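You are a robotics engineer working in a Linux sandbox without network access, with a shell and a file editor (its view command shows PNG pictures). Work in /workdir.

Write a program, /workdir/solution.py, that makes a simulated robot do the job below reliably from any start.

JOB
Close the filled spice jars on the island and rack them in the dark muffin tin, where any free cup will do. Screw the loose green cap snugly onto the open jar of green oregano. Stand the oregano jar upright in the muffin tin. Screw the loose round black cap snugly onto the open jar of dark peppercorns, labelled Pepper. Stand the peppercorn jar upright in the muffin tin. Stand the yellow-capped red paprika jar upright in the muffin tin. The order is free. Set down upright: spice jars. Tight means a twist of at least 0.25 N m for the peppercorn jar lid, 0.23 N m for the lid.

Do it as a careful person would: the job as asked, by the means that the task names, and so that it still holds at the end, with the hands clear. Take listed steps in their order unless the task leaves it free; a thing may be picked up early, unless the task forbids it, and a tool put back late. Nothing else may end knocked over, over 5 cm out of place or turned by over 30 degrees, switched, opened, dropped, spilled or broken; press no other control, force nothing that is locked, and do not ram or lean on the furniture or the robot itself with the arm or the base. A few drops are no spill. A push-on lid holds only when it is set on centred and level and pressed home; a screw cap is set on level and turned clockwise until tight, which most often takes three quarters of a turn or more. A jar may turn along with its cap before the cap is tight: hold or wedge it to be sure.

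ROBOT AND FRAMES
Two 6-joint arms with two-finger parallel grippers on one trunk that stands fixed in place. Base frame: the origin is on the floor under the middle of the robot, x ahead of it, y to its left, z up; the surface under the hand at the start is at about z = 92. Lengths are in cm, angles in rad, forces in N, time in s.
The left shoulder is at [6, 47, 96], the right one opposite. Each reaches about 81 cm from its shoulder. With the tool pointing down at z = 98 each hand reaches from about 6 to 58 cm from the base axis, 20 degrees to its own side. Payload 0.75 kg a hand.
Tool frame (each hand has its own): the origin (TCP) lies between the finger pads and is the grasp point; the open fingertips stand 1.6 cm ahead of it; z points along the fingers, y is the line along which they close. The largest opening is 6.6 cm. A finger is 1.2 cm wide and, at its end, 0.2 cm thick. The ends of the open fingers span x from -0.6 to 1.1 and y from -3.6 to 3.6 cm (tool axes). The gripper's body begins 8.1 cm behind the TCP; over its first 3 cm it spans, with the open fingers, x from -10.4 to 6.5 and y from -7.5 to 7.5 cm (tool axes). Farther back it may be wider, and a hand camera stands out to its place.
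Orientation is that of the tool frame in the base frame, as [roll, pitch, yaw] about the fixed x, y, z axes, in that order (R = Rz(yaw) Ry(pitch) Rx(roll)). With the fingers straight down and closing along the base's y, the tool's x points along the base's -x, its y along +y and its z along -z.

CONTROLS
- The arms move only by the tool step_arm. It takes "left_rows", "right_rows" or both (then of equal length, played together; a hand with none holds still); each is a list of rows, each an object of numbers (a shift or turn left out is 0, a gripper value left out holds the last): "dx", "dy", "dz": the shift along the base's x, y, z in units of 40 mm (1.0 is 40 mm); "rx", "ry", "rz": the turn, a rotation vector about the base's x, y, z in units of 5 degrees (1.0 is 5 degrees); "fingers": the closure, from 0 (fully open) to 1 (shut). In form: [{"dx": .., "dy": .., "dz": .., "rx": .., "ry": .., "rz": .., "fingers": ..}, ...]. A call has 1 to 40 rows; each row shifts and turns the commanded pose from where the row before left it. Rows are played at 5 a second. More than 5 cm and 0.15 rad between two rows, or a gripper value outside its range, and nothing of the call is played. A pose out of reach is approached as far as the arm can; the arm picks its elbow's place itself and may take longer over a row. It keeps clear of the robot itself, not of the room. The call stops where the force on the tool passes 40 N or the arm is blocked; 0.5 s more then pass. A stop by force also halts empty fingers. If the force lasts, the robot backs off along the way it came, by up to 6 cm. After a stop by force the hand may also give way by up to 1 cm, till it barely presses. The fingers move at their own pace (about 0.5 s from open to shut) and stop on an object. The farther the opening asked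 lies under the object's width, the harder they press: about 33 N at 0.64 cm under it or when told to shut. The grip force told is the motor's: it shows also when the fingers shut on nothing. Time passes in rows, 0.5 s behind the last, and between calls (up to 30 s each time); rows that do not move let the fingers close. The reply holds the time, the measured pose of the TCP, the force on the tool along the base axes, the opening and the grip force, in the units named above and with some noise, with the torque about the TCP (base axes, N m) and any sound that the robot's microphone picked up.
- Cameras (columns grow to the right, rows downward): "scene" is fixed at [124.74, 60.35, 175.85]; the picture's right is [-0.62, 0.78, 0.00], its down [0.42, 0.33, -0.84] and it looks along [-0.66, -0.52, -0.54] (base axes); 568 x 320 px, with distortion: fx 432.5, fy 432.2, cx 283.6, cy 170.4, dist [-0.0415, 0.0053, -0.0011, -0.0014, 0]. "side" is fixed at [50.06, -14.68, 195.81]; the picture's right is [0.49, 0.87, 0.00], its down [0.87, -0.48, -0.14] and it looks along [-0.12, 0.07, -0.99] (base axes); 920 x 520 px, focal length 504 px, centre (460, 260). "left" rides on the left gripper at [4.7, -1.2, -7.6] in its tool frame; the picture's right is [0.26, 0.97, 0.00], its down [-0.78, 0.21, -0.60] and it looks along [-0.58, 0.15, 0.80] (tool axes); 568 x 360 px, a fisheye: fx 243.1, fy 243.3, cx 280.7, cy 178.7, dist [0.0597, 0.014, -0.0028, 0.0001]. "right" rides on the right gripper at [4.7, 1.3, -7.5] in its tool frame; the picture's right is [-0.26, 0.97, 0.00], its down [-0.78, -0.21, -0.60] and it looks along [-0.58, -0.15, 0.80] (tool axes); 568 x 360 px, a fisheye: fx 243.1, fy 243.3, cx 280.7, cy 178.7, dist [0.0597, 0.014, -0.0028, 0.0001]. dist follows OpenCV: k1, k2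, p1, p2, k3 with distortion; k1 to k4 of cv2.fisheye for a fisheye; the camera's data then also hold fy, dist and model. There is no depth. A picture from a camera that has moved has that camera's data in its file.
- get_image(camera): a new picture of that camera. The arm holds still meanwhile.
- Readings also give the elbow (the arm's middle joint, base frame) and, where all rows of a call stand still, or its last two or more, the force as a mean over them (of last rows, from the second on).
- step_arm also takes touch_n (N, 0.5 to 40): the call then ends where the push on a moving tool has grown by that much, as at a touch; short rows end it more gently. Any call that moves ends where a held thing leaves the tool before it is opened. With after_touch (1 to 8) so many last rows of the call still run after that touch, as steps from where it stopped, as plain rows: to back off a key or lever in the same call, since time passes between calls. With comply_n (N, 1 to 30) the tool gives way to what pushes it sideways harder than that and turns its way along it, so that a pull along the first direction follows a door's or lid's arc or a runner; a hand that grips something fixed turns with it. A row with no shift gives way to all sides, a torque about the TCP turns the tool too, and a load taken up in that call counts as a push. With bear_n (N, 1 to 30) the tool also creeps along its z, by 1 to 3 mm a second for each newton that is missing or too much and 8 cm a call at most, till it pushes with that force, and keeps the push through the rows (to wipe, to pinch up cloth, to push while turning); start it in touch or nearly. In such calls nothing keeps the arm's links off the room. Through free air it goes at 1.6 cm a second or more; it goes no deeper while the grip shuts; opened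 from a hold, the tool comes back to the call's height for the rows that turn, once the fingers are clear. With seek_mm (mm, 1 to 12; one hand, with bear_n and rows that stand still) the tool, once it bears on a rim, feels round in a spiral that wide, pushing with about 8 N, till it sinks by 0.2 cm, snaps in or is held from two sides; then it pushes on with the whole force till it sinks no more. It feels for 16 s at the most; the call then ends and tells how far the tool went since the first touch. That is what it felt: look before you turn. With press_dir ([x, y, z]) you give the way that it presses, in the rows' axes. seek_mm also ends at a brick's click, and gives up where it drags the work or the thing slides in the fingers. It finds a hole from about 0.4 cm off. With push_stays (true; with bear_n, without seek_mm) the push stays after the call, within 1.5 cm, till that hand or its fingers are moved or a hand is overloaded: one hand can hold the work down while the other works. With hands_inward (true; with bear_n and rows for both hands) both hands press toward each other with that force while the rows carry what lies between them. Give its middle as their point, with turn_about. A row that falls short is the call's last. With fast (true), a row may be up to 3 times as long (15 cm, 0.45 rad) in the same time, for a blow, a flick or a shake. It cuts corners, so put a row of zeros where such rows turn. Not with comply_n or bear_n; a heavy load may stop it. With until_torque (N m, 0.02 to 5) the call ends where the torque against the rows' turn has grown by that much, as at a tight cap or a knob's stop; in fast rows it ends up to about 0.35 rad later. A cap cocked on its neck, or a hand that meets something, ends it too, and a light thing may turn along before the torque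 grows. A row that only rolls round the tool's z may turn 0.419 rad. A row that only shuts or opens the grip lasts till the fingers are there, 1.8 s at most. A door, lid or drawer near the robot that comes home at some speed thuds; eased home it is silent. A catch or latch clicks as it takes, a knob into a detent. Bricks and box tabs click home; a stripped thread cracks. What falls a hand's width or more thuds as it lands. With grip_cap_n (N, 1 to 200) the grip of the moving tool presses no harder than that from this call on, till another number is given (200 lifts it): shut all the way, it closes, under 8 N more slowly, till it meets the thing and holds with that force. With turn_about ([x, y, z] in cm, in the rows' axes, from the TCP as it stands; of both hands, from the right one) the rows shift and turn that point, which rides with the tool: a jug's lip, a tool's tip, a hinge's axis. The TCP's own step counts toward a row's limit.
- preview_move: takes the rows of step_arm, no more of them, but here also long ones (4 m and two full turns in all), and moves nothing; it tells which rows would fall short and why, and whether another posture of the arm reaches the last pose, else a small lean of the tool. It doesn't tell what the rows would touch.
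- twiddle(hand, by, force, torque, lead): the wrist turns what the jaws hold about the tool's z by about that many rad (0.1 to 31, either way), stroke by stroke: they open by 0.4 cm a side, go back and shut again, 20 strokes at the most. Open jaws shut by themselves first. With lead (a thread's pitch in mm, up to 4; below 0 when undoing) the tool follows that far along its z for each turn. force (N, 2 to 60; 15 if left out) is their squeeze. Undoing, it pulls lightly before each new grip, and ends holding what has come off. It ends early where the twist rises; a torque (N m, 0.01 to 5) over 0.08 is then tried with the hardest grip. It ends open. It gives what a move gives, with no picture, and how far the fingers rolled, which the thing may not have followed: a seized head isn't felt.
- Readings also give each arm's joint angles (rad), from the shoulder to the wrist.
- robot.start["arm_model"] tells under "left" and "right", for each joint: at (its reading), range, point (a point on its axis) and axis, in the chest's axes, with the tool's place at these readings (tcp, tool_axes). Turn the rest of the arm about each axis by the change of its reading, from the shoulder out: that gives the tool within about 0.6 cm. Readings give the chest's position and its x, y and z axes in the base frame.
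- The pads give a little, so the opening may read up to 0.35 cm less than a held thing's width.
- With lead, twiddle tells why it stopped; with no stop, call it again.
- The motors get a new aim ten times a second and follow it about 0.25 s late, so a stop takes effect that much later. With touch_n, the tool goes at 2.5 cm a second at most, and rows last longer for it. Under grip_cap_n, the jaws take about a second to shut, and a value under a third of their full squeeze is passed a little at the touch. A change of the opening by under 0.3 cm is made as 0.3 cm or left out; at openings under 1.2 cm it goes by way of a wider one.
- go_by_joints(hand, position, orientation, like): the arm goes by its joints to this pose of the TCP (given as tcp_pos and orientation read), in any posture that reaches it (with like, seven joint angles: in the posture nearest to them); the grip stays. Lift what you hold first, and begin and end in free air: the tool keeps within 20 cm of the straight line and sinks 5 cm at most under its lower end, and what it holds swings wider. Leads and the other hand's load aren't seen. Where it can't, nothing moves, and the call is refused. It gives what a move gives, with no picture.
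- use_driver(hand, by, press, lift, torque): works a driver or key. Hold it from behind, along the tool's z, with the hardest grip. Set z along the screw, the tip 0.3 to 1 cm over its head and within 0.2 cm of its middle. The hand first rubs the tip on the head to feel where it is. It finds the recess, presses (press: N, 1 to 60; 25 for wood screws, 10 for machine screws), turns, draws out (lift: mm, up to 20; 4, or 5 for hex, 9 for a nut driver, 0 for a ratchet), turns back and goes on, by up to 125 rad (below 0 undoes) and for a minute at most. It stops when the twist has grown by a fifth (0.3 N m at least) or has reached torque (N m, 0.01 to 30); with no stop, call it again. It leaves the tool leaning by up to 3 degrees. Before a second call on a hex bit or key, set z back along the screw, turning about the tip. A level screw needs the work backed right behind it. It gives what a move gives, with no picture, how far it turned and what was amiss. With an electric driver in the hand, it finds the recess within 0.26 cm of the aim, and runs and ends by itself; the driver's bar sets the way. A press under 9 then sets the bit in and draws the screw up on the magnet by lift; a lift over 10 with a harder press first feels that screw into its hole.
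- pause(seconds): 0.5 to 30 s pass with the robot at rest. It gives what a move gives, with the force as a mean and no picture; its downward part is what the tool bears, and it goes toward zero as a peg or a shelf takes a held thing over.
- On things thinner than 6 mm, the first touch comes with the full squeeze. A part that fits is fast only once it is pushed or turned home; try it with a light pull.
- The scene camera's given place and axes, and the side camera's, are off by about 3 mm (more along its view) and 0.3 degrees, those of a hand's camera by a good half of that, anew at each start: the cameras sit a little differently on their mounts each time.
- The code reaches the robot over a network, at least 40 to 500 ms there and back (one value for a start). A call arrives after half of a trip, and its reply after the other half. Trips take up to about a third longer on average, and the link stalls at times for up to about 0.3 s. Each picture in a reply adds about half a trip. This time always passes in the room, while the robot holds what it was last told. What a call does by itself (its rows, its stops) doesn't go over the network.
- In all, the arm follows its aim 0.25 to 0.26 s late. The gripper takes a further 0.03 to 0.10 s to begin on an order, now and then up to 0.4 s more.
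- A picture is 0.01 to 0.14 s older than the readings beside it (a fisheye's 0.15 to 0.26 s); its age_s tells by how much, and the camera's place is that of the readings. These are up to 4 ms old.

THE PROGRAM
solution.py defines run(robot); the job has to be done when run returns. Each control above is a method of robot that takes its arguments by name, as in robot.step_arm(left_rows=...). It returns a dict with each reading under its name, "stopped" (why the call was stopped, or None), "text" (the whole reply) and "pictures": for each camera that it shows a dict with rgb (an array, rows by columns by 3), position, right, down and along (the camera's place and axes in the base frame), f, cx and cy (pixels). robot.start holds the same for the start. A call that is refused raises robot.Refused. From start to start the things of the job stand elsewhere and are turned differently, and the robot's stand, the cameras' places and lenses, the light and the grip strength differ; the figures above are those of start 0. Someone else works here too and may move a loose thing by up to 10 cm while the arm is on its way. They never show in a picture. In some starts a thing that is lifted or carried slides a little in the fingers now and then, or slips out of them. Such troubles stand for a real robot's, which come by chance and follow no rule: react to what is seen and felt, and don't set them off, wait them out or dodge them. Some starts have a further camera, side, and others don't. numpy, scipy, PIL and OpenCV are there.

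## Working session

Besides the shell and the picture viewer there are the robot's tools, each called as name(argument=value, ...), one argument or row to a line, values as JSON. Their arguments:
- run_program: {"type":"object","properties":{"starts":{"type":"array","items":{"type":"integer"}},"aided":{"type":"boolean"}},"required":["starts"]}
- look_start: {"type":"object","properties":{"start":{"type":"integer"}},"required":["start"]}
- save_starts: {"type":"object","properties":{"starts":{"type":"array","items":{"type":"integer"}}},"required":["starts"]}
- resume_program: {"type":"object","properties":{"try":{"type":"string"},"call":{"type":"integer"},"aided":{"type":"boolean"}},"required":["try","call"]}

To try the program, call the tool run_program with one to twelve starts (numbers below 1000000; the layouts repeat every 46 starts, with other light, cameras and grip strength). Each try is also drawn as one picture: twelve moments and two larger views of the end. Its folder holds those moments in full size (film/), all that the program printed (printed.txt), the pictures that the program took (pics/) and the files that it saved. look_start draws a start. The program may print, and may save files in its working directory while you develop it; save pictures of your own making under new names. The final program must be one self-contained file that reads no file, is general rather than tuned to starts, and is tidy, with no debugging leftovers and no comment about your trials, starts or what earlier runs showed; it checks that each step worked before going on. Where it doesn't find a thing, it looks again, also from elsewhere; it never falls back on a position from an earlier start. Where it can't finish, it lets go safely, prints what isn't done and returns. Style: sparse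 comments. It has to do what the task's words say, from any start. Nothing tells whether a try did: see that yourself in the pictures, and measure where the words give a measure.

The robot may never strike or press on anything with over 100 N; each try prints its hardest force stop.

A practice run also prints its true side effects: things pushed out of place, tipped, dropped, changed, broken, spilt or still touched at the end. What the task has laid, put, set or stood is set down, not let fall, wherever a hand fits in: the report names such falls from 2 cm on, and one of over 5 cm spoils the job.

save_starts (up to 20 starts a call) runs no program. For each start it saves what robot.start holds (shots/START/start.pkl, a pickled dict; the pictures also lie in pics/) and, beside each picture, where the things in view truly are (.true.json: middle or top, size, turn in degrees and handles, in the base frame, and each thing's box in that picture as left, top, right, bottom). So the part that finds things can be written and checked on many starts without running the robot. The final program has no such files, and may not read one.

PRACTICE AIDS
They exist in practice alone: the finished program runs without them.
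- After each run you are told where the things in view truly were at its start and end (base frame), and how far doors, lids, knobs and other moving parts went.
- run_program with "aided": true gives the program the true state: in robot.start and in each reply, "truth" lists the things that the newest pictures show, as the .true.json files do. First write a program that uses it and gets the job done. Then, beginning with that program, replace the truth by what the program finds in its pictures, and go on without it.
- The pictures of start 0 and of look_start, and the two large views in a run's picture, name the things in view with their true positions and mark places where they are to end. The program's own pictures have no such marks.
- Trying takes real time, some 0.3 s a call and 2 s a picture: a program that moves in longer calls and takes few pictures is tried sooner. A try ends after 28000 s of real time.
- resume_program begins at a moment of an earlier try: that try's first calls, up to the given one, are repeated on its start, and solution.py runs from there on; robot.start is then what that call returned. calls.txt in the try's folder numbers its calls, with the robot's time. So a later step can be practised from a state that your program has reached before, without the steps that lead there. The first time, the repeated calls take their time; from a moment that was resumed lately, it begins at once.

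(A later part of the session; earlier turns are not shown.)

```bash
cd /workdir && cat dev/src/3_view* dev/src/4_tin* dev/src/5_things*
```

```text
# ---------------------------------------------------------------- pictures

LENS = (4.72, 1.25, -7.53)  # the right hand's camera in its tool frame; the left one is its mirror image
FINGER_HULLS = (
    np.array([(x, y, 1.65) for x in (-.2, .95) for y in (0, .25)]
             + [(x, y, -4.8) for x in (-1.5, 2.7) for y in (0, 3.2)]),
    np.array([(x, y, z) for x in (-2, 2.7) for y in (0, 3.5) for z in (-4.6, -10)]),
)


class Camera:
    """A camera and its errors: six joint zeros if it rides on an arm, then a turn and a shift on its mount."""

    def __init__(self, name, arm=None):
        self.name, self.arm = name, arm
        self.errors = np.zeros(12)
        self.mount, self.counter_shade = None, None
        self.spread = (np.r_[np.array([1.7, .5, .5, 3, 3, 4, .2, .2, .2]) * DEG, .13, .13, .22] if arm
                       else np.r_[np.zeros(6), np.full(3, .3 * DEG), np.full(3, .35)])


class View:
    """One picture with its lens, its place and the parts that the robot hides."""

    def __init__(self, picture, camera):
        self.camera, arm = camera, camera.arm
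        self.log = np.log(picture["rgb"].astype(np.float32) + 6)
        self.grey = np.ascontiguousarray(self.log.mean(2))
        self.colours, self.fields = None, {}
        self.focal = np.array([picture["f"], picture.get("fy", picture["f"])])
        self.centre = np.array([picture["cx"], picture["cy"]])
        self.fisheye = picture.get("model") == "fisheye"
        self.dist = np.array(picture.get("dist", [0] * 5), float)
        u, _, v = np.linalg.svd(np.column_stack([picture["right"], picture["down"], picture["along"]]))
        self.joints = arm.joints() - arm.zero if arm else np.zeros(6)
        if camera.mount is None:
            place = np.array(LENS) * [1, -arm.side, 1] if arm else np.array(picture["position"])
            camera.mount = place, self.carrier(self.joints)[1].T @ u @ v
        self.recalibrate()
        self.hidden = np.ones(self.grey.shape, np.uint8)
        self.hidden[3:-3, 3:-3] = 0
        if arm:
            self.hide_fingers(arm)

    def carrier(self, q):
        return self.camera.arm.pose(q) if self.camera.arm else (np.zeros(3), np.eye(3))

    def placed(self, errors, q=None):
        p, R = self.carrier(self.joints + errors[:6] if q is None else q)
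        place, axes = self.camera.mount
        return p + R @ (place + errors[9:]), R @ rot(errors[6:9]) @ axes

    def recalibrate(self):
        self.pos, self.R = self.placed(self.camera.errors)

    def project(self, points, pos=None, R=None):
        q = (points - (self.pos if pos is None else pos)) @ (self.R if R is None else R)
        x, y, z = np.moveaxis(q, -1, 0)
        k = self.dist
        if self.fisheye:
            r = np.hypot(x, y) + 1e-9
            t = np.arctan2(r, z)
            s = np.minimum(t * t, 2.5)
            m = t * (1 + s * (k[0] + s * (k[1] + s * (k[2] + s * k[3])))) / r
            u, v = x * m, y * m
        else:
            z = np.maximum(z, 1e-3)
            x, y = np.clip(x / z, -1.5, 1.5), np.clip(y / z, -1.5, 1.5)
            s = x * x + y * y
            m = 1 + s * (k[0] + s * (k[1] + s * k[4]))
            u = x * m + 2 * k[2] * x * y + k[3] * (s + 2 * x * x)
            v = y * m + k[2] * (s + 2 * y * y) + 2 * k[3] * x * y
        return np.stack([u, v], -1) * self.focal + self.centre

    def sees(self, uv):
        pixel = np.clip(uv + .5, 0, np.array(self.hidden.shape[::-1]) - 1).astype(int)
        return self.hidden[pixel[..., 1], pixel[..., 0]] == 0

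    def hide(self, corners, margin=1):
        """Masks the convex body with these corners."""
        t = np.linspace(0, 1, 7)[:, None, None, None]
        points = (corners[:, None] * t + corners[None] * (1 - t)).reshape(-1, 3)
        points = points[unit(points - self.pos) @ self.R[:, 2] > .1]
        if len(points):
            hull = cv2.convexHull(self.project(points).astype(np.int32))
            cv2.fillConvexPoly(self.hidden, hull, 1)
            cv2.polylines(self.hidden, [hull], True, 1, 2 * margin + 1)

    def without(self, bodies):
        view = copy.copy(self)
        view.hidden = self.hidden.copy()
        for body in bodies:
            view.hide(body.corners())
        return view

    def hide_fingers(self, arm):
        p, R = arm.pose()
        for hull, side in itertools.product(FINGER_HULLS, (-1, 1)):
            self.hide(p + ((hull + [0, arm.opening() / 2, 0]) * [1, side, 1]) @ R.T, 5)
        rows, columns = np.indices(self.hidden.shape)
        self.hidden[np.hypot(columns - self.centre[0], rows - self.centre[1]) > 1.12 * self.focal[0]] = 1

    def hide_arm(self, arm):
        elbow, wrist, p, R = arm.chain(arm.joints())
        cube = np.array(list(itertools.product((-1, 1), repeat=3)))
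        base = arm.shoulder - 8 * UP
        for a, b in ((base, arm.shoulder), (arm.shoulder, elbow), (elbow, wrist), (wrist, p - 10 * R[:, 2])):
            self.hide(np.vstack([a + 4.5 * cube, b + 4.5 * cube]))
        wide = arm.opening() / 2
        self.hide(p + np.vstack([cube * [1, wide + .5, 0] + [0, 0, 1.6], cube * [2.7, 7.6, 2.7] - [0, 0, 7.8]]) @ R.T)
        self.hide(p + (cube * [9, 2.4, 3.4] - [2.5, 0, 11]) @ R.T)

    def outline(self, points, tangents, outward, pos=None, R=None):
        """Pixels of edge points and the edges' outward normals in the picture."""
        uv = self.project(points, pos, R)
        along = unit(self.project(points + .02 * tangents, pos, R) - uv)
        normal = along[..., ::-1] * [1, -1]
        flip = np.sign(((self.project(points + .02 * outward, pos, R) - uv) * normal).sum(-1))
        return uv, normal * flip[..., None]

    def find_edges(self, image, uv, normal, reach, least):
        """Nearest strong rise of the image along each normal: its pixel, and whether there is one."""
        t = np.arange(-reach - 1, reach + 1.01, .25)
        profile = sample(image, uv[:, None] + t[:, None] * normal[:, None])
        rise, t = profile[:, 4:] - profile[:, :-4], t[2:-2]
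        k = (rise * np.exp(-.35 * (t / reach) ** 2)).argmax(1)
        found = uv + t[k][:, None] * normal
        return found, (rise[np.arange(len(k)), k] > least) & (k > 0) & (k < len(t) - 1) & self.sees(found)


def slopes(image, blur, scale):
    """Gradient of a picture, saturated so that weak and strong edges count alike."""
    smooth = cv2.GaussianBlur(image, (0, 0), blur)
    g = np.dstack([cv2.Sobel(smooth, cv2.CV_32F, 1, 0), cv2.Sobel(smooth, cv2.CV_32F, 0, 1)]) / 8
    return (g / (norm(g)[..., None] + scale)).astype(np.float32)


class Grid:
    """Cells on a level plane; rows run along x, columns along y."""

    def __init__(self, low, high, cell):
        self.low, self.cell = np.array(low, float), cell
        self.xy = np.stack(np.meshgrid(*[np.arange(a, b, cell) for a, b in zip(low, high)], indexing="ij"), -1)

    def plane(self, z):
        return np.dstack([self.xy, np.full(self.xy.shape[:2], z)])

    def best(self, score):
        k = np.unravel_index(score.argmax(), score.shape)
        return self.xy[k], float(score[k])

    def lookup(self, values, points):
        k = np.round((points[..., :2] - self.low) / self.cell).astype(int)
        return values[np.clip(k[..., 0], 0, values.shape[0] - 1), np.clip(k[..., 1], 0, values.shape[1] - 1)]


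# ---------------------------------------------------------------- the tin

TIN_HALF = np.array([17.5, 13.25])
TIN_TOP = TABLE + 3.12
CUP_FLOOR = TABLE + .4
CUP_RADIUS = 3.5
CUPS = np.array([(8.02 * i, 8.32 * j, 0) for i in (-1.5, -.5, .5, 1.5) for j in (-1, 0, 1)])


@dataclass
class Tin:
    x: float
    y: float
    yaw: float

    @property
    def xy(self):
        return np.array([self.x, self.y])

    def place(self, local):
        return local @ rz(self.yaw).T + [self.x, self.y, TIN_TOP]

    def edges(self):
        """Points on the cups' rims and the outline, their tangents, and normals towards the lighter side."""
        points, normals = [(CUPS[:, None] + CUP_RADIUS * circle(24)).reshape(-1, 3)], [np.tile(circle(24), (12, 1))]
        for out in circle(4):
            side = np.cross(UP, out)
            half = abs(side[:2]) @ TIN_HALF - 3.3
            points.append(out * (abs(out[:2]) @ TIN_HALF) + np.linspace(-half, half, 22)[:, None] * side)
            normals.append(np.tile(out, (22, 1)))
        normals = np.vstack(normals) @ rz(self.yaw).T
        return self.place(np.vstack(points)), np.cross(UP, normals), normals

    def distance(self, points):
        """Level distance from the outline, negative within."""
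        d = abs((points[..., :2] - self.xy) @ rz(self.yaw)[:2, :2]) - TIN_HALF
        return norm(np.maximum(d, 0)) + np.minimum(d.max(-1), 0)

    def corners(self):
        return self.place(np.array(list(itertools.product(*[(-h, h) for h in TIN_HALF], (TABLE - TIN_TOP, 0)))))


def search_tin(views, low=(20, -85), high=(115, 85), blur=1.2):
    """Best match of the tin's edges in the views, with its score from 0 to 1."""
    grid = Grid(low, high, .5)
    total, count = 0, 0
    for view in views:
        uv = view.project(grid.plane(TIN_TOP))
        seen = cv2.erode(view.sees(uv).astype(np.uint8), np.ones((3, 3)))[..., None]
        total = total + slopes(sample(view.grey, uv), blur, .02)[..., ::-1] * seen
        count = count + seen
    field = (total / np.maximum(count, 1)).astype(np.float32)
    best = None, -1
    for yaw in np.arange(0, 180, 2) * DEG:
        points, _, normals = Tin(0, 0, yaw).edges()
        kernel = np.zeros((91, 91, 2), np.float32)
        np.add.at(kernel, tuple(np.round(points[:, :2] / grid.cell + 45).astype(int).T), normals[:, :2] / len(points))
        xy, score = grid.best(sum(cv2.filter2D(field[..., k], -1, kernel[..., k], borderType=cv2.BORDER_CONSTANT)
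                                  for k in (0, 1)))
        if score > best[1]:
            best = Tin(*xy, yaw), score
    return best


def turn_to_tin(view, tin):
    """Camera axes that bring the tin's edges onto the picture's, for a hand that is not yet calibrated."""
    points, tangents, outward = (part[::2] for part in tin.edges())
    field = slopes(view.grey, 2, .015) * (view.hidden == 0)[..., None]
    normal = view.outline(points, tangents, outward)[1]
    steps, best = np.arange(-12, 12.1, .8) * DEG, (-np.inf, None)
    for roll in np.arange(-12, 12.1, 2) * DEG:
        turns = view.R @ rot([(a, b, roll) for a in steps for b in steps])
        scores = (sample(field, view.project(points[None], R=turns)) * normal).sum((1, 2))
        best = max(best, (scores.max(), turns[scores.argmax()]), key=lambda pair: pair[0])
    return best[1]


def match_tin(view, tin, R):
    """The tin's edge pixels in a hand view: which of its points, where, and their normals."""
    points, tangents, outward = tin.edges()
    pos, image = view.pos, cv2.GaussianBlur(view.grey, (0, 0), .7)
    for reach in (7, 5, 4, 3, 2, 2):
        uv, normal = view.outline(points, tangents, outward, pos, R)
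        found, good = view.find_edges(image, uv, normal, reach, .025)
        if good.sum() < 50:
            return None

        def misfit(x):
            gap = view.project(points[good], pos + x[3:], rot(x[:3]) @ R) - found[good]
            return np.r_[(gap * normal[good]).sum(1), .15 * (pos + x[3:] - view.pos)]

        fit = least_squares(misfit, np.zeros(6), loss="cauchy", f_scale=.4)
        pos, R = pos + fit.x[3:], rot(fit.x[:3]) @ R
    if np.median(abs(fit.fun)) > .4 or good.sum() < .6 * view.sees(uv).sum():
        return None
    return good, found[good], normal[good]


def refit_tin(view, tin):
    """The tin as this calibrated view has it, or None if it is not about there."""
    match = match_tin(view, tin, view.R)
    if match is None:
        return None
    good, found, normal = match

    def moved(x):
        return Tin(tin.x + x[0], tin.y + x[1], tin.yaw + x[2] * DEG)

    def misfit(x):
        return np.r_[((view.project(moved(x).edges()[0][good] + x[3] * UP) - found) * normal).sum(1), 3 * x[3]]

    return moved(least_squares(misfit, np.zeros(4), loss="soft_l1", f_scale=.5).x)


def calibrate(matches, tin):
    """Fits the cameras' errors and the tin's place to the tin's edges. Returns the tin and each view's misfit."""
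    cameras = list(dict.fromkeys(view.camera for view, _ in matches))

    def unpack(x):
        errors = {camera: part * camera.spread for camera, part in zip(cameras, x[3:].reshape(-1, 12))}
        return Tin(tin.x + x[0], tin.y + x[1], tin.yaw + x[2] * DEG), errors

    def gaps(x):
        moved, errors = unpack(x)
        points = moved.edges()[0]
        return [((view.project(points[good], *view.placed(errors[view.camera])) - found) * normal).sum(1)
                for view, (good, found, normal) in matches]

    def cost(x, scale):
        gap = np.concatenate(gaps(x)) / scale
        return np.r_[scale * np.sign(gap) * np.sqrt(np.log1p(gap * gap)), x[:3] / 2, 1.5 * x[3:]]

    x = np.zeros(3 + 12 * len(cameras))
    for scale in (8, 1.5, .4):
        x = least_squares(cost, x, args=(scale,), ftol=1e-4).x
    fitted, errors = unpack(x)
    for camera in cameras:
        camera.errors = errors[camera]
        if camera.arm:
            camera.arm.zero = camera.errors[:6]
    return fitted, [float(np.median(abs(gap))) for gap in gaps(x)]


# ---------------------------------------------------------------- jars and caps

CAP_RADIUS = 1.95
# Mixes of log RGB that are low on a thing of that colour and high around it.
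CHANNELS = {"green": (1.2, -1.2, 0), "yellow": (0, -1, 1), "olive": (1.5, -2.5, 1), "red": (-1, 1, 0),
            "grey": (.33, .34, .33), "dark": (.14, .14, .14)}


@dataclass(frozen=True)
class Ring:
    """A level, round edge: all of it, its near half, or the half that looks the upper or the lower one."""
    channel: str
    radius: float
    height: float
    half: str
    lighter: int = 1  # outside or inside
    tube: float = 0  # radius of its cross-section

    def edge(self, eye):
        out, flip = circle(36), 1 if self.half == "near" or eye[2] > self.height else -1
        out = out[flip * {"all": 0, "upper": -1}.get(self.half, 1) * (out @ eye - self.radius) >= 0]
        points, tangents = out * self.radius + self.height * UP, np.cross(UP, out)
        lighter = flip * self.lighter * unit(np.cross(tangents, eye - points))
        return points + self.tube * lighter, tangents, lighter


@dataclass(frozen=True)
class Flanks:
    """The two sides of a cylinder."""
    channel: str
    radius: float
    low: float
    high: float

    def edge(self, eye):
        gap = norm(eye[:2])
        heights = np.arange(self.low, self.high, .35 / np.clip(2 * gap / norm(eye), .1, 1))[:99 * (gap > 1.5 * self.radius)]
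        angles = np.arctan2(eye[1], eye[0]) + np.array([-1, 1]) * np.arccos(min(1, self.radius / gap))
        out = np.repeat(np.c_[np.cos(angles), np.sin(angles), 0 * angles], len(heights), 0)
        return out * self.radius + np.tile(heights, 2)[:, None] * UP, UP + 0 * out, out


class Pattern:
    """The edges that a view shows on the near side of a jar, such as the print on its label."""
    channel = "grey"

    def __init__(self, view, radius, heights, foot, axes):
        eye = (view.pos - foot) @ axes
        angles = np.arctan2(eye[1], eye[0]) + np.arange(-.85, .85, .04 / radius)
        out = np.c_[np.cos(angles), np.sin(angles), 0 * angles]
        points = radius * out + np.arange(*heights, .04)[:, None, None] * UP
        uv = view.project(foot + points @ axes.T)
        patch = cv2.GaussianBlur(sample(view.grey, uv), (0, 0), 1.5)
        rise, sweep = np.gradient(patch)
        strength = np.hypot(rise, sweep) * cv2.erode(view.sees(uv).astype(np.uint8), np.ones((7, 7)))
        rows, columns = np.nonzero((strength == ndimage.maximum_filter(strength, 3)) & (strength > .06))
        keep = np.argsort(-strength[rows, columns])[:100]
        rows, columns = rows[keep], columns[keep]
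        lighter = unit(rise[rows, columns, None] * UP + sweep[rows, columns, None] * np.cross(UP, out[columns]))
        self.edges = points[rows, columns], np.cross(out[columns], lighter), lighter

    def edge(self, eye):
        return self.edges


def cap_shape(colour, low, high):
    radius = 1.94 if colour == "dark" else 1.87
    return (Ring(colour, radius, high - .08, "upper"), Ring(colour, radius, low, "near"),
            Flanks(colour, radius, low + .2, high - .2))


def spice_shape(colour):
    """Label, foot and sides of a short jar that is filled with a coloured spice."""
    return (Ring(colour, 2.15, 5.78, "near"), Ring("grey", 2.15, 5.78, "near"), Ring(colour, 2.05, .1, "near"),
            Flanks(colour, 2.1, 5.8, 7.4), Flanks("grey", 2.15, 5.8, 7.4))


@dataclass(eq=False)
class Thing:
    name: str
    radius: float
    height: float
    grip_height: float
    marks: tuple  # colours along its axis: (colour, height)
    top: tuple  # edges
    body: tuple = ()
    xy: np.ndarray = None
    base: float = TABLE

    @property
    def shape(self):
        return self.body + self.top

    def foot(self):
        return at(self.xy, self.base)

    def grip_point(self):
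        return at(self.xy, self.base + self.grip_height)

    def corners(self):
        ring = 1.1 * self.radius * circle(8)
        return self.foot() + np.vstack([ring, ring + self.height * UP])


@dataclass(eq=False)
class Jar(Thing):
    cap: Thing = None
    closed_height: float = 0
    mouth: tuple = ()  # its edges as seen from straight above
    offered: bool = False  # its cap has been brought to its neck
    capped: bool = False
    tight: bool = False
    cup: int = None
    confirmed: bool = False  # it has been seen standing in its cup

    def __post_init__(self):
        self.when_open = self.height, self.top, self.marks

    @property
    def racked(self):
        return self.cup is not None

    def wear_cap(self, height):
        colour = self.cap.top[0].channel
        self.capped, self.height, self.marks = True, height, ((colour, height - .7),)
        top, rim, sides = cap_shape(colour, height - self.cap.height, height)
        self.top = (top, sides) if colour == "dark" else (top, rim, sides)

    def lose_cap(self):
        self.capped, (self.height, self.top, self.marks) = False, self.when_open


def make_things():
    green = Thing("green cap", CAP_RADIUS, 1.8, 1.95, (("green", 1.2),), cap_shape("green", 0, 1.8))
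    black = Thing("black cap", CAP_RADIUS, 2.2, 2.15, (("dark", 1.4),), cap_shape("dark", 0, 2.2))
    paprika = Jar("paprika jar", 2.15, 10.3, 5.4, (("yellow", 9.7), ("warm", 7)), cap_shape("yellow", 8.45, 10.3),
                  spice_shape("red"), capped=True, tight=True)
    oregano = Jar("oregano jar", 2.15, 10.0, 5.4, (("olive", 5), ("olive", 6.2)),
                  (Flanks("grey", 1.72, 8.6, 9.8), Ring("grey", 1.42, 10, "all", -1)), spice_shape("olive"),
                  cap=green, closed_height=10.35, mouth=(Ring("olive", 1.33, 8.1, "all"), Ring("grey", 1.33, 8.1, "all")))
    collar, gap = Ring("dark", 1.8, 10.05, "all", 1, .14), Ring("dark", 1.8, 10.05, "all", -1, .14)
    peppercorns = (Flanks("grey", 2.3, 3, 8.6), Flanks("dark", 1.98, 3, 7.4), Ring("dark", 2, 7.4, "upper"),
                   Ring("dark", 2, .45, "near"), Ring("grey", 2.3, 6.8, "near"), replace(collar, half="lower"))
    pepper = Jar("peppercorn jar", 2.3, 12.3, 6.0, (("dark", 6.5), ("dark", 7.3)), (collar, gap), peppercorns,
                 cap=black, closed_height=12.7, mouth=(collar, replace(gap, half="upper"), Ring("dark", 2.05, 7.5, "near")))
    return [paprika, oregano, pepper], [green, black]


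def ramp(x, low, high):
    return np.clip((x - low) / (high - low), 0, 1)


def classify(view, counter_points, covering):
    """Soft colour classes of a picture, judged against the counter's own colour there."""
    uv = view.project(counter_points)
    seen = view.without(covering).sees(uv)
    if seen.sum() >= 40:
        near = np.argsort(norm(counter_points[seen] - view.pos))[:max(200, seen.sum() // 2)]
        shades = sample(view.log, uv[seen][near])
        view.camera.counter_shade = np.median(shades[shades[:, 1] >= np.median(shades[:, 1])], 0)
    if view.camera.counter_shade is None:
        return
    rel = cv2.GaussianBlur(view.log, (0, 0), .6) - view.camera.counter_shade
    u, v, light = rel[..., 0] - rel[..., 1], rel[..., 2] - rel[..., 1], rel[..., 1]
    green, red = ramp(-u, .18, .33), ramp(u, .27, .45)
    yellow = ramp(-v, .4, .7) * ramp(u, .03, .1) * ramp(light, -.85, -.55)
    olive = ramp(-v, .1, .28) * ramp(-u, 0, .06) * (1 - green)
    dark = np.maximum(ramp(-light, .6, 1), ramp(-light, .35, .6) * ramp(v, .07, .14))  # a black cap shines grey
    view.colours = {"green": green, "yellow": yellow, "warm": np.maximum(red, yellow), "olive": olive,
                    "dark": dark * (1 - red) * (1 - green) * (1 - olive),
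                    "counter": ramp(light, -.6, -.35) * ramp(-abs(u), -.1, -.06) * ramp(-abs(v), -.3, -.2)}


def vote(views, thing, grid, tin, others):
    """For each cell, how well the views show the thing's colours there, and the weight of those that can tell."""
    total, weight = 0, 0
    for view in views:
        if view.colours is None:
            continue
        for colour, height in thing.marks:
            points = grid.plane(thing.base + height)
            uv = view.project(points)
            seen = view.without([*others, tin] if colour == "dark" else others).sees(uv).astype(np.float32)
            shade = sample(view.colours[colour], uv)
            across = unit(np.cross(UP, points - view.pos))
            beside = [sample(view.colours[colour], view.project(points + side * 3.3 * across)) for side in (-1, 1)]
            inner = cv2.GaussianBlur(shade, (0, 0), .6 / grid.cell)
            w = cv2.erode(seen, np.ones((3, 3))) * np.minimum(1, 60 / norm(points - view.pos))
            total, weight = total + w * inner * (1 - beside[0]) * (1 - beside[1]), weight + w
    return total / (weight + .3), weight / len(thing.marks)


def shows(view, thing, foot):
    """How well the view shows the thing's colours at that place, or None if it cannot tell."""
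    points = np.vstack([foot + height * UP + .6 * circle(6) for _, height in thing.marks])
    uv = view.project(points)
    if view.colours is None or view.sees(uv).mean() < .7:
        return None
    shades = [sample(view.colours[colour], part) for (colour, _), part in zip(thing.marks, uv.reshape(-1, 6, 2))]
    return float(np.mean(shades))


def fit_shape(view, shape, foot, axes=np.eye(3), ways=np.eye(3)[:2], reach=2.1):
    """Shifts the shape along the ways onto the picture's edges. Returns its foot and the fit from 0 to 1."""
    pixel = norm(foot - view.pos) / view.focal[0]
    for span, step, blur in ((reach, .15, round(max(1.2, .1 / pixel), 1)), (.15, .05, 1), (.045, .015, 1)):
        lines = [step * np.arange(-n, n + 1) for n in np.round(np.ones(len(ways)) * span / step)]
        shifts = np.array(list(itertools.product(*lines))) @ ways
        total, count, whole = 0, 0, 0
        for part in shape:
            if (part.channel, blur) not in view.fields:
                image = view.log @ np.array(CHANNELS[part.channel], np.float32)
                view.fields[part.channel, blur] = slopes(image, blur, .05 / blur)
            points, tangents, lighter = (v @ axes.T for v in part.edge((view.pos - foot) @ axes))
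            if len(points):
                normal = view.outline(foot + points, tangents, lighter)[1]
                uv = view.project(foot + points + shifts[:, None])
                seen = view.sees(uv)
                total += ((sample(view.fields[part.channel, blur], uv) * normal).sum(2) * seen).sum(1)
                count, whole = count + seen.sum(1), whole + len(points)
        scores = total / np.sqrt((count + 1) * np.maximum(count, .7 * whole))
        foot = foot + shifts[scores.argmax()]
    return foot, float(scores.max())
```

```bash
cd /workdir && cat dev/src/6_world* dev/src/7_plan*
```

```text
# ---------------------------------------------------------------- free space

OPEN = 6.6
BULGES = np.vstack([[0, 0]] + [radius * circle(8)[:, :2] for radius in (7, 3.5, 12)])


def box(xs, ys, zs):
    return np.array(list(itertools.product(xs, ys, zs)), float)


FINGER = np.vstack([box((-.15 - .25 * d, .9 + .28 * d), (0, .2 + .46 * d), (1.6 - d,)) for d in np.arange(0, 6.6, 1.3)]
                   + [box((-2.5, 2.7), (3.3,), (-7,))])
BODY = np.vstack([box((-2, 2), np.linspace(-7.6, 7.6, 7), (-7.8, -10.5)), box((4.3, 6.3), (-2.3, 2.3), (-7.6, -9.8)),
                  *[box((x,), (-2.1, 2.1), (z,)) for x, z in ((-10.2, -9.7), (-11.3, -12), (-6.3, -11.4), (-7.5, -14.2))]])


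class Load:
    """A thing that stands on this foot and is gripped in this pose. Its foot and axis are kept in the tool frame."""

    def __init__(self, thing, grip, foot, pose):
        self.thing, self.arm, self.pitch = thing, grip.arm, grip.pitch
        self.shape, self.fit, self.seen, self.balks = thing.shape, 0, True, 0
        self.put(foot, UP, pose)
        self.as_taken = self.foot, self.axis

    def put(self, foot, axis, pose=None):
        p, R = pose or self.arm.pose()
        self.foot, self.axis = (foot - p) @ R, axis @ R

    def slid(self):
        return norm(self.foot - self.as_taken[0])

    def placed(self, as_taken=False):
        """Its foot and its axes in the base frame."""
        (p, R), (foot, axis) = self.arm.pose(), self.as_taken if as_taken else (self.foot, self.axis)
        ahead = unit(np.cross([0, 1, 0], axis))
        return p + R @ foot, R @ np.column_stack([ahead, np.cross(axis, ahead), axis])

    def corners(self):
        foot, axes = self.placed()
        return foot + (self.thing.corners() - self.thing.foot()) @ axes.T


def arm_points(arm, q, opening=OPEN, load=None):
    """Points that cover the hand, the forearm and the load, each with a level and an upright radius."""
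    elbow, wrist, p, R = arm.chain(q)
    finger = FINGER + [0, opening / 2, 0]
    hand = p + np.vstack([finger, finger * [1, -1, 1], BODY]) @ R.T
    tube = np.vstack([np.linspace(p - 11.5 * R[:, 2], wrist, 4), np.linspace(wrist, elbow, 9)[1:]])
    parts = [np.c_[hand, np.zeros((len(hand), 2))], np.c_[tube, np.full((len(tube), 2), 3.3)]]
    if load:
        axis = p + np.linspace(load.foot, load.foot + load.axis * load.thing.height, 3) @ R.T
        parts.append(np.c_[axis, np.tile([load.thing.radius, 0], (3, 1))])
    return np.vstack(parts)


class Counter:
    """The counter top as the views show it: how much room there is at each place, and what else stands on it."""

    def __init__(self, views, tin, things=()):
        self.grid = grid = Grid((12, -90), (100, 90), 1)
        points = grid.plane(TABLE)
        gap = tin.distance(points)
        total, weight, known = 0, 0, gap < 4
        for view in views:
            if view.colours:
                uv, ray = view.project(points), view.pos - points
                seen = view.without([tin, *things]).sees(uv)
                w = seen * unit(ray)[..., 2] ** 2 * np.minimum(1, 60 / norm(ray))
                total, weight = total + w * sample(view.colours["counter"], uv), weight + w
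        for thing in things:
            known |= norm(grid.xy - thing.xy) < 6
        bare = ndimage.binary_opening(known | (total > .55 * weight) & (weight > .05), iterations=2)
        labels = ndimage.label(bare)[0]
        bare = labels == grid.lookup(labels, tin.xy)
        top = cv2.fillConvexPoly(np.zeros(bare.shape, np.uint8), cv2.convexHull(cv2.findNonZero(bare.astype(np.uint8))), 1)
        self.inside = ndimage.distance_transform_edt(top)
        foreign = ndimage.binary_opening(~bare & (self.inside > 4) & (weight > .3), iterations=3)
        self.foreign = ndimage.distance_transform_edt(~foreign) if foreign.any() else np.full(bare.shape, 99.)
        self.room = ndimage.distance_transform_edt(ndimage.binary_closing(bare, iterations=2))
        self.points = points[bare & ~known][::3]


class World:
    """What is known of the scene, and the room that it leaves the arms."""

    def __init__(self, arms):
        self.arms, self.tin, self.counter = arms, None, None
        self.jars, self.caps = make_things()

    def loads(self):
        return [arm.load for arm in self.arms if arm.load]

    def loose(self):
        """The things that belong on the counter for now."""
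        held = [load.thing for load in self.loads()]
        things = [jar for jar in self.jars if not jar.racked] + [jar.cap for jar in self.jars if not jar.capped]
        return [thing for thing in things if thing not in held]

    def standing(self):
        return [thing for thing in self.loose() if thing.xy is not None] + [jar for jar in self.jars if jar.racked]

    def move_tin(self, tin):
        self.tin = tin
        for jar in self.jars:
            if jar.racked:
                jar.xy = tin.place(CUPS[jar.cup])[:2]

    def other(self, arm):
        return self.arms[arm is self.arms[0]]

    def posts(self, skip=(), target=None):
        """The standing things as rows of x, y, radius and top; the open fingers may come closer to their target."""
        things = [thing for thing in self.standing() if thing not in skip]
        return np.array([[*t.xy, t.radius - .8 * (t is target), t.base + t.height] for t in things]).reshape(-1, 4)

    def gaps(self, points, posts):
        """The level and the upright gap from each point to the counter, the tin, foreign things and each post."""
        level = np.column_stack([np.full(len(points), -9.), self.tin.distance(points),
                                 self.counter.grid.lookup(self.counter.foreign, points) + 1,
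                                 distance.cdist(points[:, :2], posts[:, :2]) - posts[:, 2]])
        tops = np.r_[TABLE - 1.2, TIN_TOP - .8, TABLE + 14, posts[:, 3]]
        return level - points[:, 3:4], points[:, 2:3] - points[:, 4:] - tops

    def clearance(self, points, posts):
        return np.maximum(*self.gaps(points, posts)).min()

    def ways(self, arm, start, goal, posts, load=None, bulges=BULGES):
        """Ways between two sets of joint angles, with their costs. A load is kept low; an empty hand rises."""
        opening, low = 2 * load.thing.radius if load else OPEN, load is not None
        ends = [self.clearance(arm_points(arm, q, opening, load), posts) - .3 for q in (start, goal)]
        for bulge in bulges:
            poses = arm.arc(start, goal, bulge, 1.6 if low else 3)
            poses[1:-1] = [arm.drawn_in(*pose) for pose in poses[1:-1]]
            p = np.array([point for point, _ in poses])
            run = np.r_[0, np.cumsum(norm(np.diff(p[:, :2], axis=0)))]
            margins = np.minimum(1.8, np.minimum(ends[0] + .2 * run, ends[1] + .2 * (run[-1] - run)))
            z = p[:, 2].copy()
            for k in range(1, len(p) - 1):
                level, upright = self.gaps(arm_points(arm, arm.solve(*poses[k]), opening, load), posts)
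                least = p[k, 2] + margins[k] + .8 - upright[level < margins[k]].min()
                z[k] = max(least, min(p[0, 2], p[-1, 2]) if low else TABLE + 16 if run[-1] > 25 else p[k, 2])
            z = np.max(z - 1.3 * abs(run - run[:, None]), axis=1)
            lifted = [arm.drawn_in(at(point, height), R) for (point, R), height in zip(poses, z)]
            poses = poses[:1] + lifted[int(z[0] < p[0, 2] + .5):len(z) - int(z[-1] < p[-1, 2] + .5)] + poses[-1:]
            path = arm.through(poses, 1.6 if low else 3)
            if all(arm.allows(q, .12) for q in path[1:]) and abs(np.diff(path, axis=0))[1:].max(initial=0) < .6:
                over_tin = ramp(-self.tin.distance(p), -2, 0)
                off_counter = ramp(-self.counter.grid.lookup(self.counter.inside, p), -4, 0)
                risk = np.mean(.5 * (z - z.min()) + 4 * over_tin + 12 * off_counter) if low else 0
                rise = z.max() - max(p[0, 2], p[-1, 2])
                yield run[-1] * (1 + risk) + (8 if low else 1) * rise, rise, path

    def route(self, arm, goal, target=None):
        """The best free way to these joint angles."""
        other = self.other(arm)
        theirs = arm_points(other, other.joints(), other.opening(), other.load)
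        posts = np.vstack([self.posts(target=target), np.c_[theirs[:, [0, 1, 3]], theirs[:, 2] + theirs[:, 4]]])
        best = None
        for way in self.ways(arm, arm.joints(), goal, posts, arm.load):
            best = min(best or way, way, key=lambda way: way[0])
            if not arm.load and best[1] < 1:
                break
        if best is None:
            raise Trouble(f"no free way for the {arm.name} arm")
        return best[2]


# ---------------------------------------------------------------- planning

PAD = np.array([.25, 0, 0])  # where a held thing's axis crosses the pads, in the tool frame
STROKE = 90 * DEG
SEAT_TURN, FIRST_TURN = 145 * DEG, 190 * DEG  # how the hand is turned as it sets a cap on, and how far it then turns it
HOVER = 1.9  # of a carried thing over what is under it


class Stuck(Trouble):
    """Nothing that remains to be done can be planned."""


@dataclass(frozen=True)
class Grip:
    arm: Arm
    pitch: float
    turn: float = 0  # of the fingers' heading, from the arm's own
    higher: float = 0

    def pose(self, point, back=0.0):
        """The tool's pose with its pads on the point, or that far back from it."""
        R = aim(self.arm.heading(point) + self.turn, self.pitch)
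        p = point + self.higher * UP - R @ (PAD + back * UP)
        return self.arm.drawn_in(p, R) if back else (p, R)

    def facing(self, point, back):
        """A pose that far back from which the point is well in view."""
        p, R = replace(self, pitch=max(self.pitch, 55 * DEG)).pose(point, back)
        return p, rot(np.cross(R[:, 2], unit(point + self.higher * UP - R @ PAD - p))) @ R


@dataclass(frozen=True)
class Transfer:
    thing: Thing
    take: Grip
    give: Grip
    xy: np.ndarray
    cup: int
    cost: float


def steadying(arm):
    """The grip from the side that keeps a jar from turning."""
    return Grip(arm, 11 * DEG, higher=.5)


def near_look(thing):
    return 8.5 if isinstance(thing, Jar) else 5.5


class Planner:
    """Chooses hands, grips and places. A cost of infinity means that it cannot be done."""

    def __init__(self, world):
        self.world = world

    def pose_cost(self, arm, poses, skip, spare):
        cost, posts = 0, self.world.posts(skip)
        for pose in poses:
            q = arm.solve(*pose)
            if not arm.allows(q, -.08 * spare) or abs(q[3]) > min(1.05, 2 * abs(q[4]) + .05):
                return np.inf
            gap = self.world.clearance(arm_points(arm, q), posts)
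            if gap < .8 + .4 * spare:
                return np.inf
            stretch = 8 * max(0, .9 - q[2]) + 20 * max(0, .72 - q[2]) + 3 * max(0, q[2] - 2.5)
            cost = max(cost, 2 * max(0, 2.4 - gap) + stretch + .7 * abs(q[3]))
        return cost

    def grip_cost(self, grip, thing, foot, spare=1, skip=()):
        """Cost of holding the thing at that place, of coming and going, and of lifting it from there."""
        point, near = foot + thing.grip_height * UP, near_look(thing)
        lift = 0 if thing in self.world.caps else HOVER + (TIN_TOP - CUP_FLOOR) * (foot[2] > TABLE)
        poses = [grip.pose(point), grip.pose(point + lift * UP), grip.pose(point, near / 2), grip.pose(point, near)]
        if norm(poses[2][0] - poses[0][0] + near / 2 * poses[0][1][:, 2]) * abs(np.sin(grip.turn)) > .7:
            return np.inf
        return self.pose_cost(grip.arm, poses, [thing, *skip], spare) + .4 * abs(grip.turn)

    def best_grip(self, arm, pitch, thing, foot, spare=1, skip=()):
        best = np.inf, None
        widest = 140 if pitch > 70 * DEG else 40
        for turn in sorted(np.arange(-widest, widest + 1, 20) * DEG, key=abs):
            if best[0] > .4 * abs(turn):
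                grip = Grip(arm, pitch, turn)
                best = min(best, (self.grip_cost(grip, thing, foot, spare, skip), grip), key=lambda pair: pair[0])
        return best

    def ways_to_take(self, thing):
        pitches = (90, 75, 60, 48, 36, 26) if isinstance(thing, Jar) else (90, 78, 66, 54)
        for arm, pitch in itertools.product(self.world.arms, pitches):
            if arm.reach(thing.xy) < 80:
                cost, grip = self.best_grip(arm, pitch * DEG, thing, thing.foot(), 0)
                if grip:
                    yield cost + abs(pitch - (60 if isinstance(thing, Jar) else 90)) / 40, grip

    def way_cost(self, thing, take, give, xy, cup):
        """Cost of having to lift a jar over other things on its way."""
        arm, (p, R) = take.arm, take.pose(thing.grip_point())
        hover = at(xy, thing.grip_height + (TABLE if cup is None else TIN_TOP) + HOVER)
        start, goal = arm.solve(p + HOVER * UP, R), arm.solve(*give.pose(hover))
        least, load = 14, Load(thing, take, thing.foot(), (p, R))
        for _, rise, _ in self.world.ways(arm, start, goal, self.world.posts([thing]), load, BULGES[:9]):
            least = min(least, rise)
            if least < 1:
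                return 0
        return .6 * least

    def transfer(self, thing, places, takes=None, routed=True):
        """The cheapest carry to one of the places, each given as (cost, xy, cup)."""
        takes, best, routes = list(self.ways_to_take(thing)) if takes is None else takes, None, 0
        options = sorted(((a + b + (norm(xy - thing.xy) / 10 if cup is None else 0), take, xy, cup)
                          for (a, take), (b, xy, cup) in itertools.product(takes, places)), key=lambda option: option[0])
        for cost, take, xy, cup in options:
            if best and best.cost <= cost or routes > 16:
                break
            if take.arm.reach(xy) < 60 + 20 * np.cos(take.pitch):
                more, give = self.best_grip(take.arm, take.pitch, thing, at(xy, TABLE if cup is None else CUP_FLOOR))
                if give and (not best or cost + more < best.cost) and routed and isinstance(thing, Jar):
                    more, routes = more + self.way_cost(thing, take, give, xy, cup), routes + 1
                if give and (not best or cost + more < best.cost):
                    best = Transfer(thing, take, give, xy, cup, cost + more)
        return best

    def has_room(self, thing, xy, spare=0):
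        world = self.world
        good = (world.counter.grid.lookup(world.counter.room, xy) >= 3.5 + spare) & (world.tin.distance(xy) > 3 + spare)
        for other in world.standing():
            if other is not thing:
                good &= norm(xy - other.xy) > 5.5 + spare
        return good

    def spots(self, thing, cell=3):
        """Bare places on the counter for this thing."""
        xy = self.world.counter.grid.xy[::cell, ::cell].reshape(-1, 2)
        return xy[self.has_room(thing, xy, 2) & (xy[:, 0] < self.world.tin.x)]

    def free_cups(self):
        """The empty cups as places; the longer the way to them over the tin, the more they cost."""
        tin, taken = self.world.tin, [jar.cup for jar in self.world.jars]
        cups = tin.place(CUPS)[:, :2]
        over_tin = (tin.distance(cups[:, None] - np.arange(30)[:, None] * [1, 0]) < 0).sum(1)
        reach = np.min([arm.reach(cups) for arm in self.world.arms], 0)
        return [(max(0, over_tin[k] - 7) / 4, cups[k], k) for k in range(len(cups)) if k not in taken and reach[k] < 79]

    def cups_for(self, jar, later):
        """The cups that the jar can be stood in, each with its cost, which counts the later jars too, and the grip's."""
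        world, home = self.world, (jar.xy, jar.base, jar.cup)
        for cost, xy, cup in sorted(self.free_cups(), key=lambda place: place[0]):
            ease = min(self.best_grip(arm, pitch * DEG, jar, at(xy, CUP_FLOOR), 1.5, world.loose())[0]
                       for arm, pitch in itertools.product(world.arms, (60, 48, 36, 26)))
            if ease < np.inf:
                jar.xy, jar.base, jar.cup = xy, CUP_FLOOR, cup
                onward = self.outlook(later)
                jar.xy, jar.base, jar.cup = home
                yield cost + onward, ease, xy, cup

    def outlook(self, jars):
        """The cost of racking these jars."""
        least = 15 * len(jars)
        for cost, ease, _, _ in self.cups_for(jars[0], jars[1:]) if jars else ():
            least = min(least, cost + ease)
            if least < 1.5 * len(jars):
                break
        return least

    def to_tin(self, jar):
        """The next carry that brings the jar into the tin, or to where a hand can do so."""
        cups = list(self.cups_for(jar, [other for other in self.world.jars if other is not jar and not other.racked]))
        cups = [(cost - min(option[0] for option in cups), xy, cup) for cost, _, xy, cup in cups]
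        best = self.transfer(jar, cups)
        if best and best.cost < 6:
            return best
        home, takes, relays = jar.xy, list(self.ways_to_take(jar)), []
        spots = self.spots(jar, 4)
        spots = spots[norm(spots - home) > 6]
        for arm in self.world.arms:
            ease = abs(arm.reach(spots) - 55) / 10 + norm(spots - home) / 12
            for xy in spots[np.argsort(ease)[:6]]:
                jar.xy = xy
                onward = self.transfer(jar, cups, [way for way in self.ways_to_take(jar) if way[1].arm is arm])
                jar.xy = home
                if onward:
                    relays.append((onward.cost + 3, xy, None))
        relay = self.transfer(jar, relays, takes)
        return min(filter(None, (best, relay)), key=lambda plan: plan.cost, default=None)

    def twist_grip(self, arm, xy):
        """The screwing hand at mid-stroke, with its narrow side to the steadying hand."""
        return Grip(arm, DOWN, wrap(self.world.other(arm).heading(xy) - arm.heading(xy)))

    def station_cost(self, arm, jar, xy, spare):
        """Cost of closing the jar at xy with this arm from above and the other one from the side."""
        holder, middle = self.world.other(arm), self.twist_grip(arm, xy)
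        if not (26 < arm.reach(xy) < 49.2 - spare and 40 < holder.reach(xy) < 78 - spare):
            return np.inf
        hold, top = at(xy, TABLE + jar.grip_height), at(xy, TABLE + jar.closed_height + .6)
        side = [steadying(holder).pose(hold, back) for back in (0, 4, 8)]
        above = [replace(middle, turn=middle.turn + k * STROKE / 2).pose(top) for k in (-1, 0, 1)]
        cost = self.pose_cost(holder, side, [jar, jar.cap], spare)
        return cost + self.pose_cost(arm, above, [jar], spare) if cost < np.inf else cost

    def seat_cost(self, arm, jar, xy, spare):
        """Cost of capping the jar at xy with this arm, and of tightening it there or elsewhere."""
        if not 26 < arm.reach(xy) < 50.5 - spare:
            return np.inf
        top = at(xy, TABLE + jar.closed_height + .6)
        poses = [Grip(arm, DOWN, SEAT_TURN - turn).pose(top) for turn in np.linspace(0, FIRST_TURN, 5)]
        cost = self.pose_cost(arm, poses, [jar, jar.cap], spare)
        return cost + min(7, *(self.station_cost(either, jar, xy, spare) for either in self.world.arms))

    def to_close(self, jar):
        """For the next step in closing the jar: its cost, the screwing arm, and the carry that comes first, if any."""
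        best, takes = (np.inf, None, None), list(self.ways_to_take(jar))
        cost_at, toll = (self.station_cost, 4) if jar.capped else (self.seat_cost, 8)
        for arm in self.world.arms:
            fetch = 0 if jar.capped or self.cap_grip(arm, jar.cap) else 3 + max(0, arm.reach(jar.cap.xy) - 55) / 5
            best = min(best, (cost_at(arm, jar, jar.xy, 0) + fetch, arm, None), key=lambda option: option[0])
            if best[0] > toll + fetch:
                spots = sorted(self.spots(jar, 2), key=lambda xy: norm(xy - jar.xy))
                places = ((cost_at(arm, jar, xy, 1.5), xy, None) for xy in spots)
                plan = self.transfer(jar, list(itertools.islice((p for p in places if p[0] < np.inf), 40)), takes)
                if plan:
                    best = min(best, (plan.cost + toll + fetch, arm, plan), key=lambda option: option[0])
        return best

    def cap_grip(self, arm, cap):
        return self.best_grip(arm, DOWN, cap, cap.foot(), 0)[1]

    def within_reach(self, arm, cap):
        """A carry that brings the cap to where this arm can take it from above, or else nearer to there."""
        spots = sorted(self.spots(cap, 2), key=lambda xy: norm(xy - cap.xy))
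        near = (xy for xy in spots if arm.reach(xy) < 54 and self.best_grip(arm, DOWN, cap, at(xy, TABLE))[1])
        places = [(abs(arm.reach(xy) - 48) / 6, xy, None) for xy in itertools.islice(near, 15)]
        nearer = [(arm.reach(xy) / 3, xy, None) for xy in spots if arm.reach(xy) < arm.reach(cap.xy) - 4]
        return self.transfer(cap, places) or self.transfer(cap, nearer)

    def make_room(self, jar):
        """A carry that takes the nearest other thing away from a jar for which there is no plan."""
        others = [t for t in self.world.standing() if t is not jar and t.base == TABLE]
        for other in sorted(others, key=lambda thing: norm(thing.xy - jar.xy)):
            places = [(max(0, 25 - norm(xy - jar.xy)) / 2, xy, None) for xy in self.spots(other) if norm(xy - other.xy) > 6]
            plan = self.transfer(other, places)
            if plan:
                return plan
        return None

    def next_step(self):
        """What to do now: ("carry", transfer), ("cap", arm, jar) or ("tighten", arm, jar)."""
        todo = [jar for jar in self.world.jars if not jar.racked and jar.xy is not None]
        for jar in todo:
            plan = jar.tight and self.to_tin(jar)
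            if plan:
                return "carry", plan
        options = [(*self.to_close(jar), jar) for jar in todo if not jar.tight and (jar.capped or jar.cap.xy is not None)]
        for cost, arm, plan, jar in sorted(options, key=lambda option: option[0] - 4 * option[3].capped):
            if arm is None:
                continue
            if plan:
                return "carry", plan
            if jar.capped:
                return "tighten", arm, jar
            if self.cap_grip(arm, jar.cap):
                return "cap", arm, jar
            plan = self.within_reach(arm, jar.cap)
            if plan:
                return "carry", plan
        for jar in todo:
            plan = self.make_room(jar)
            if plan:
                return "carry", plan
        raise Stuck("no way was found to go on")
```

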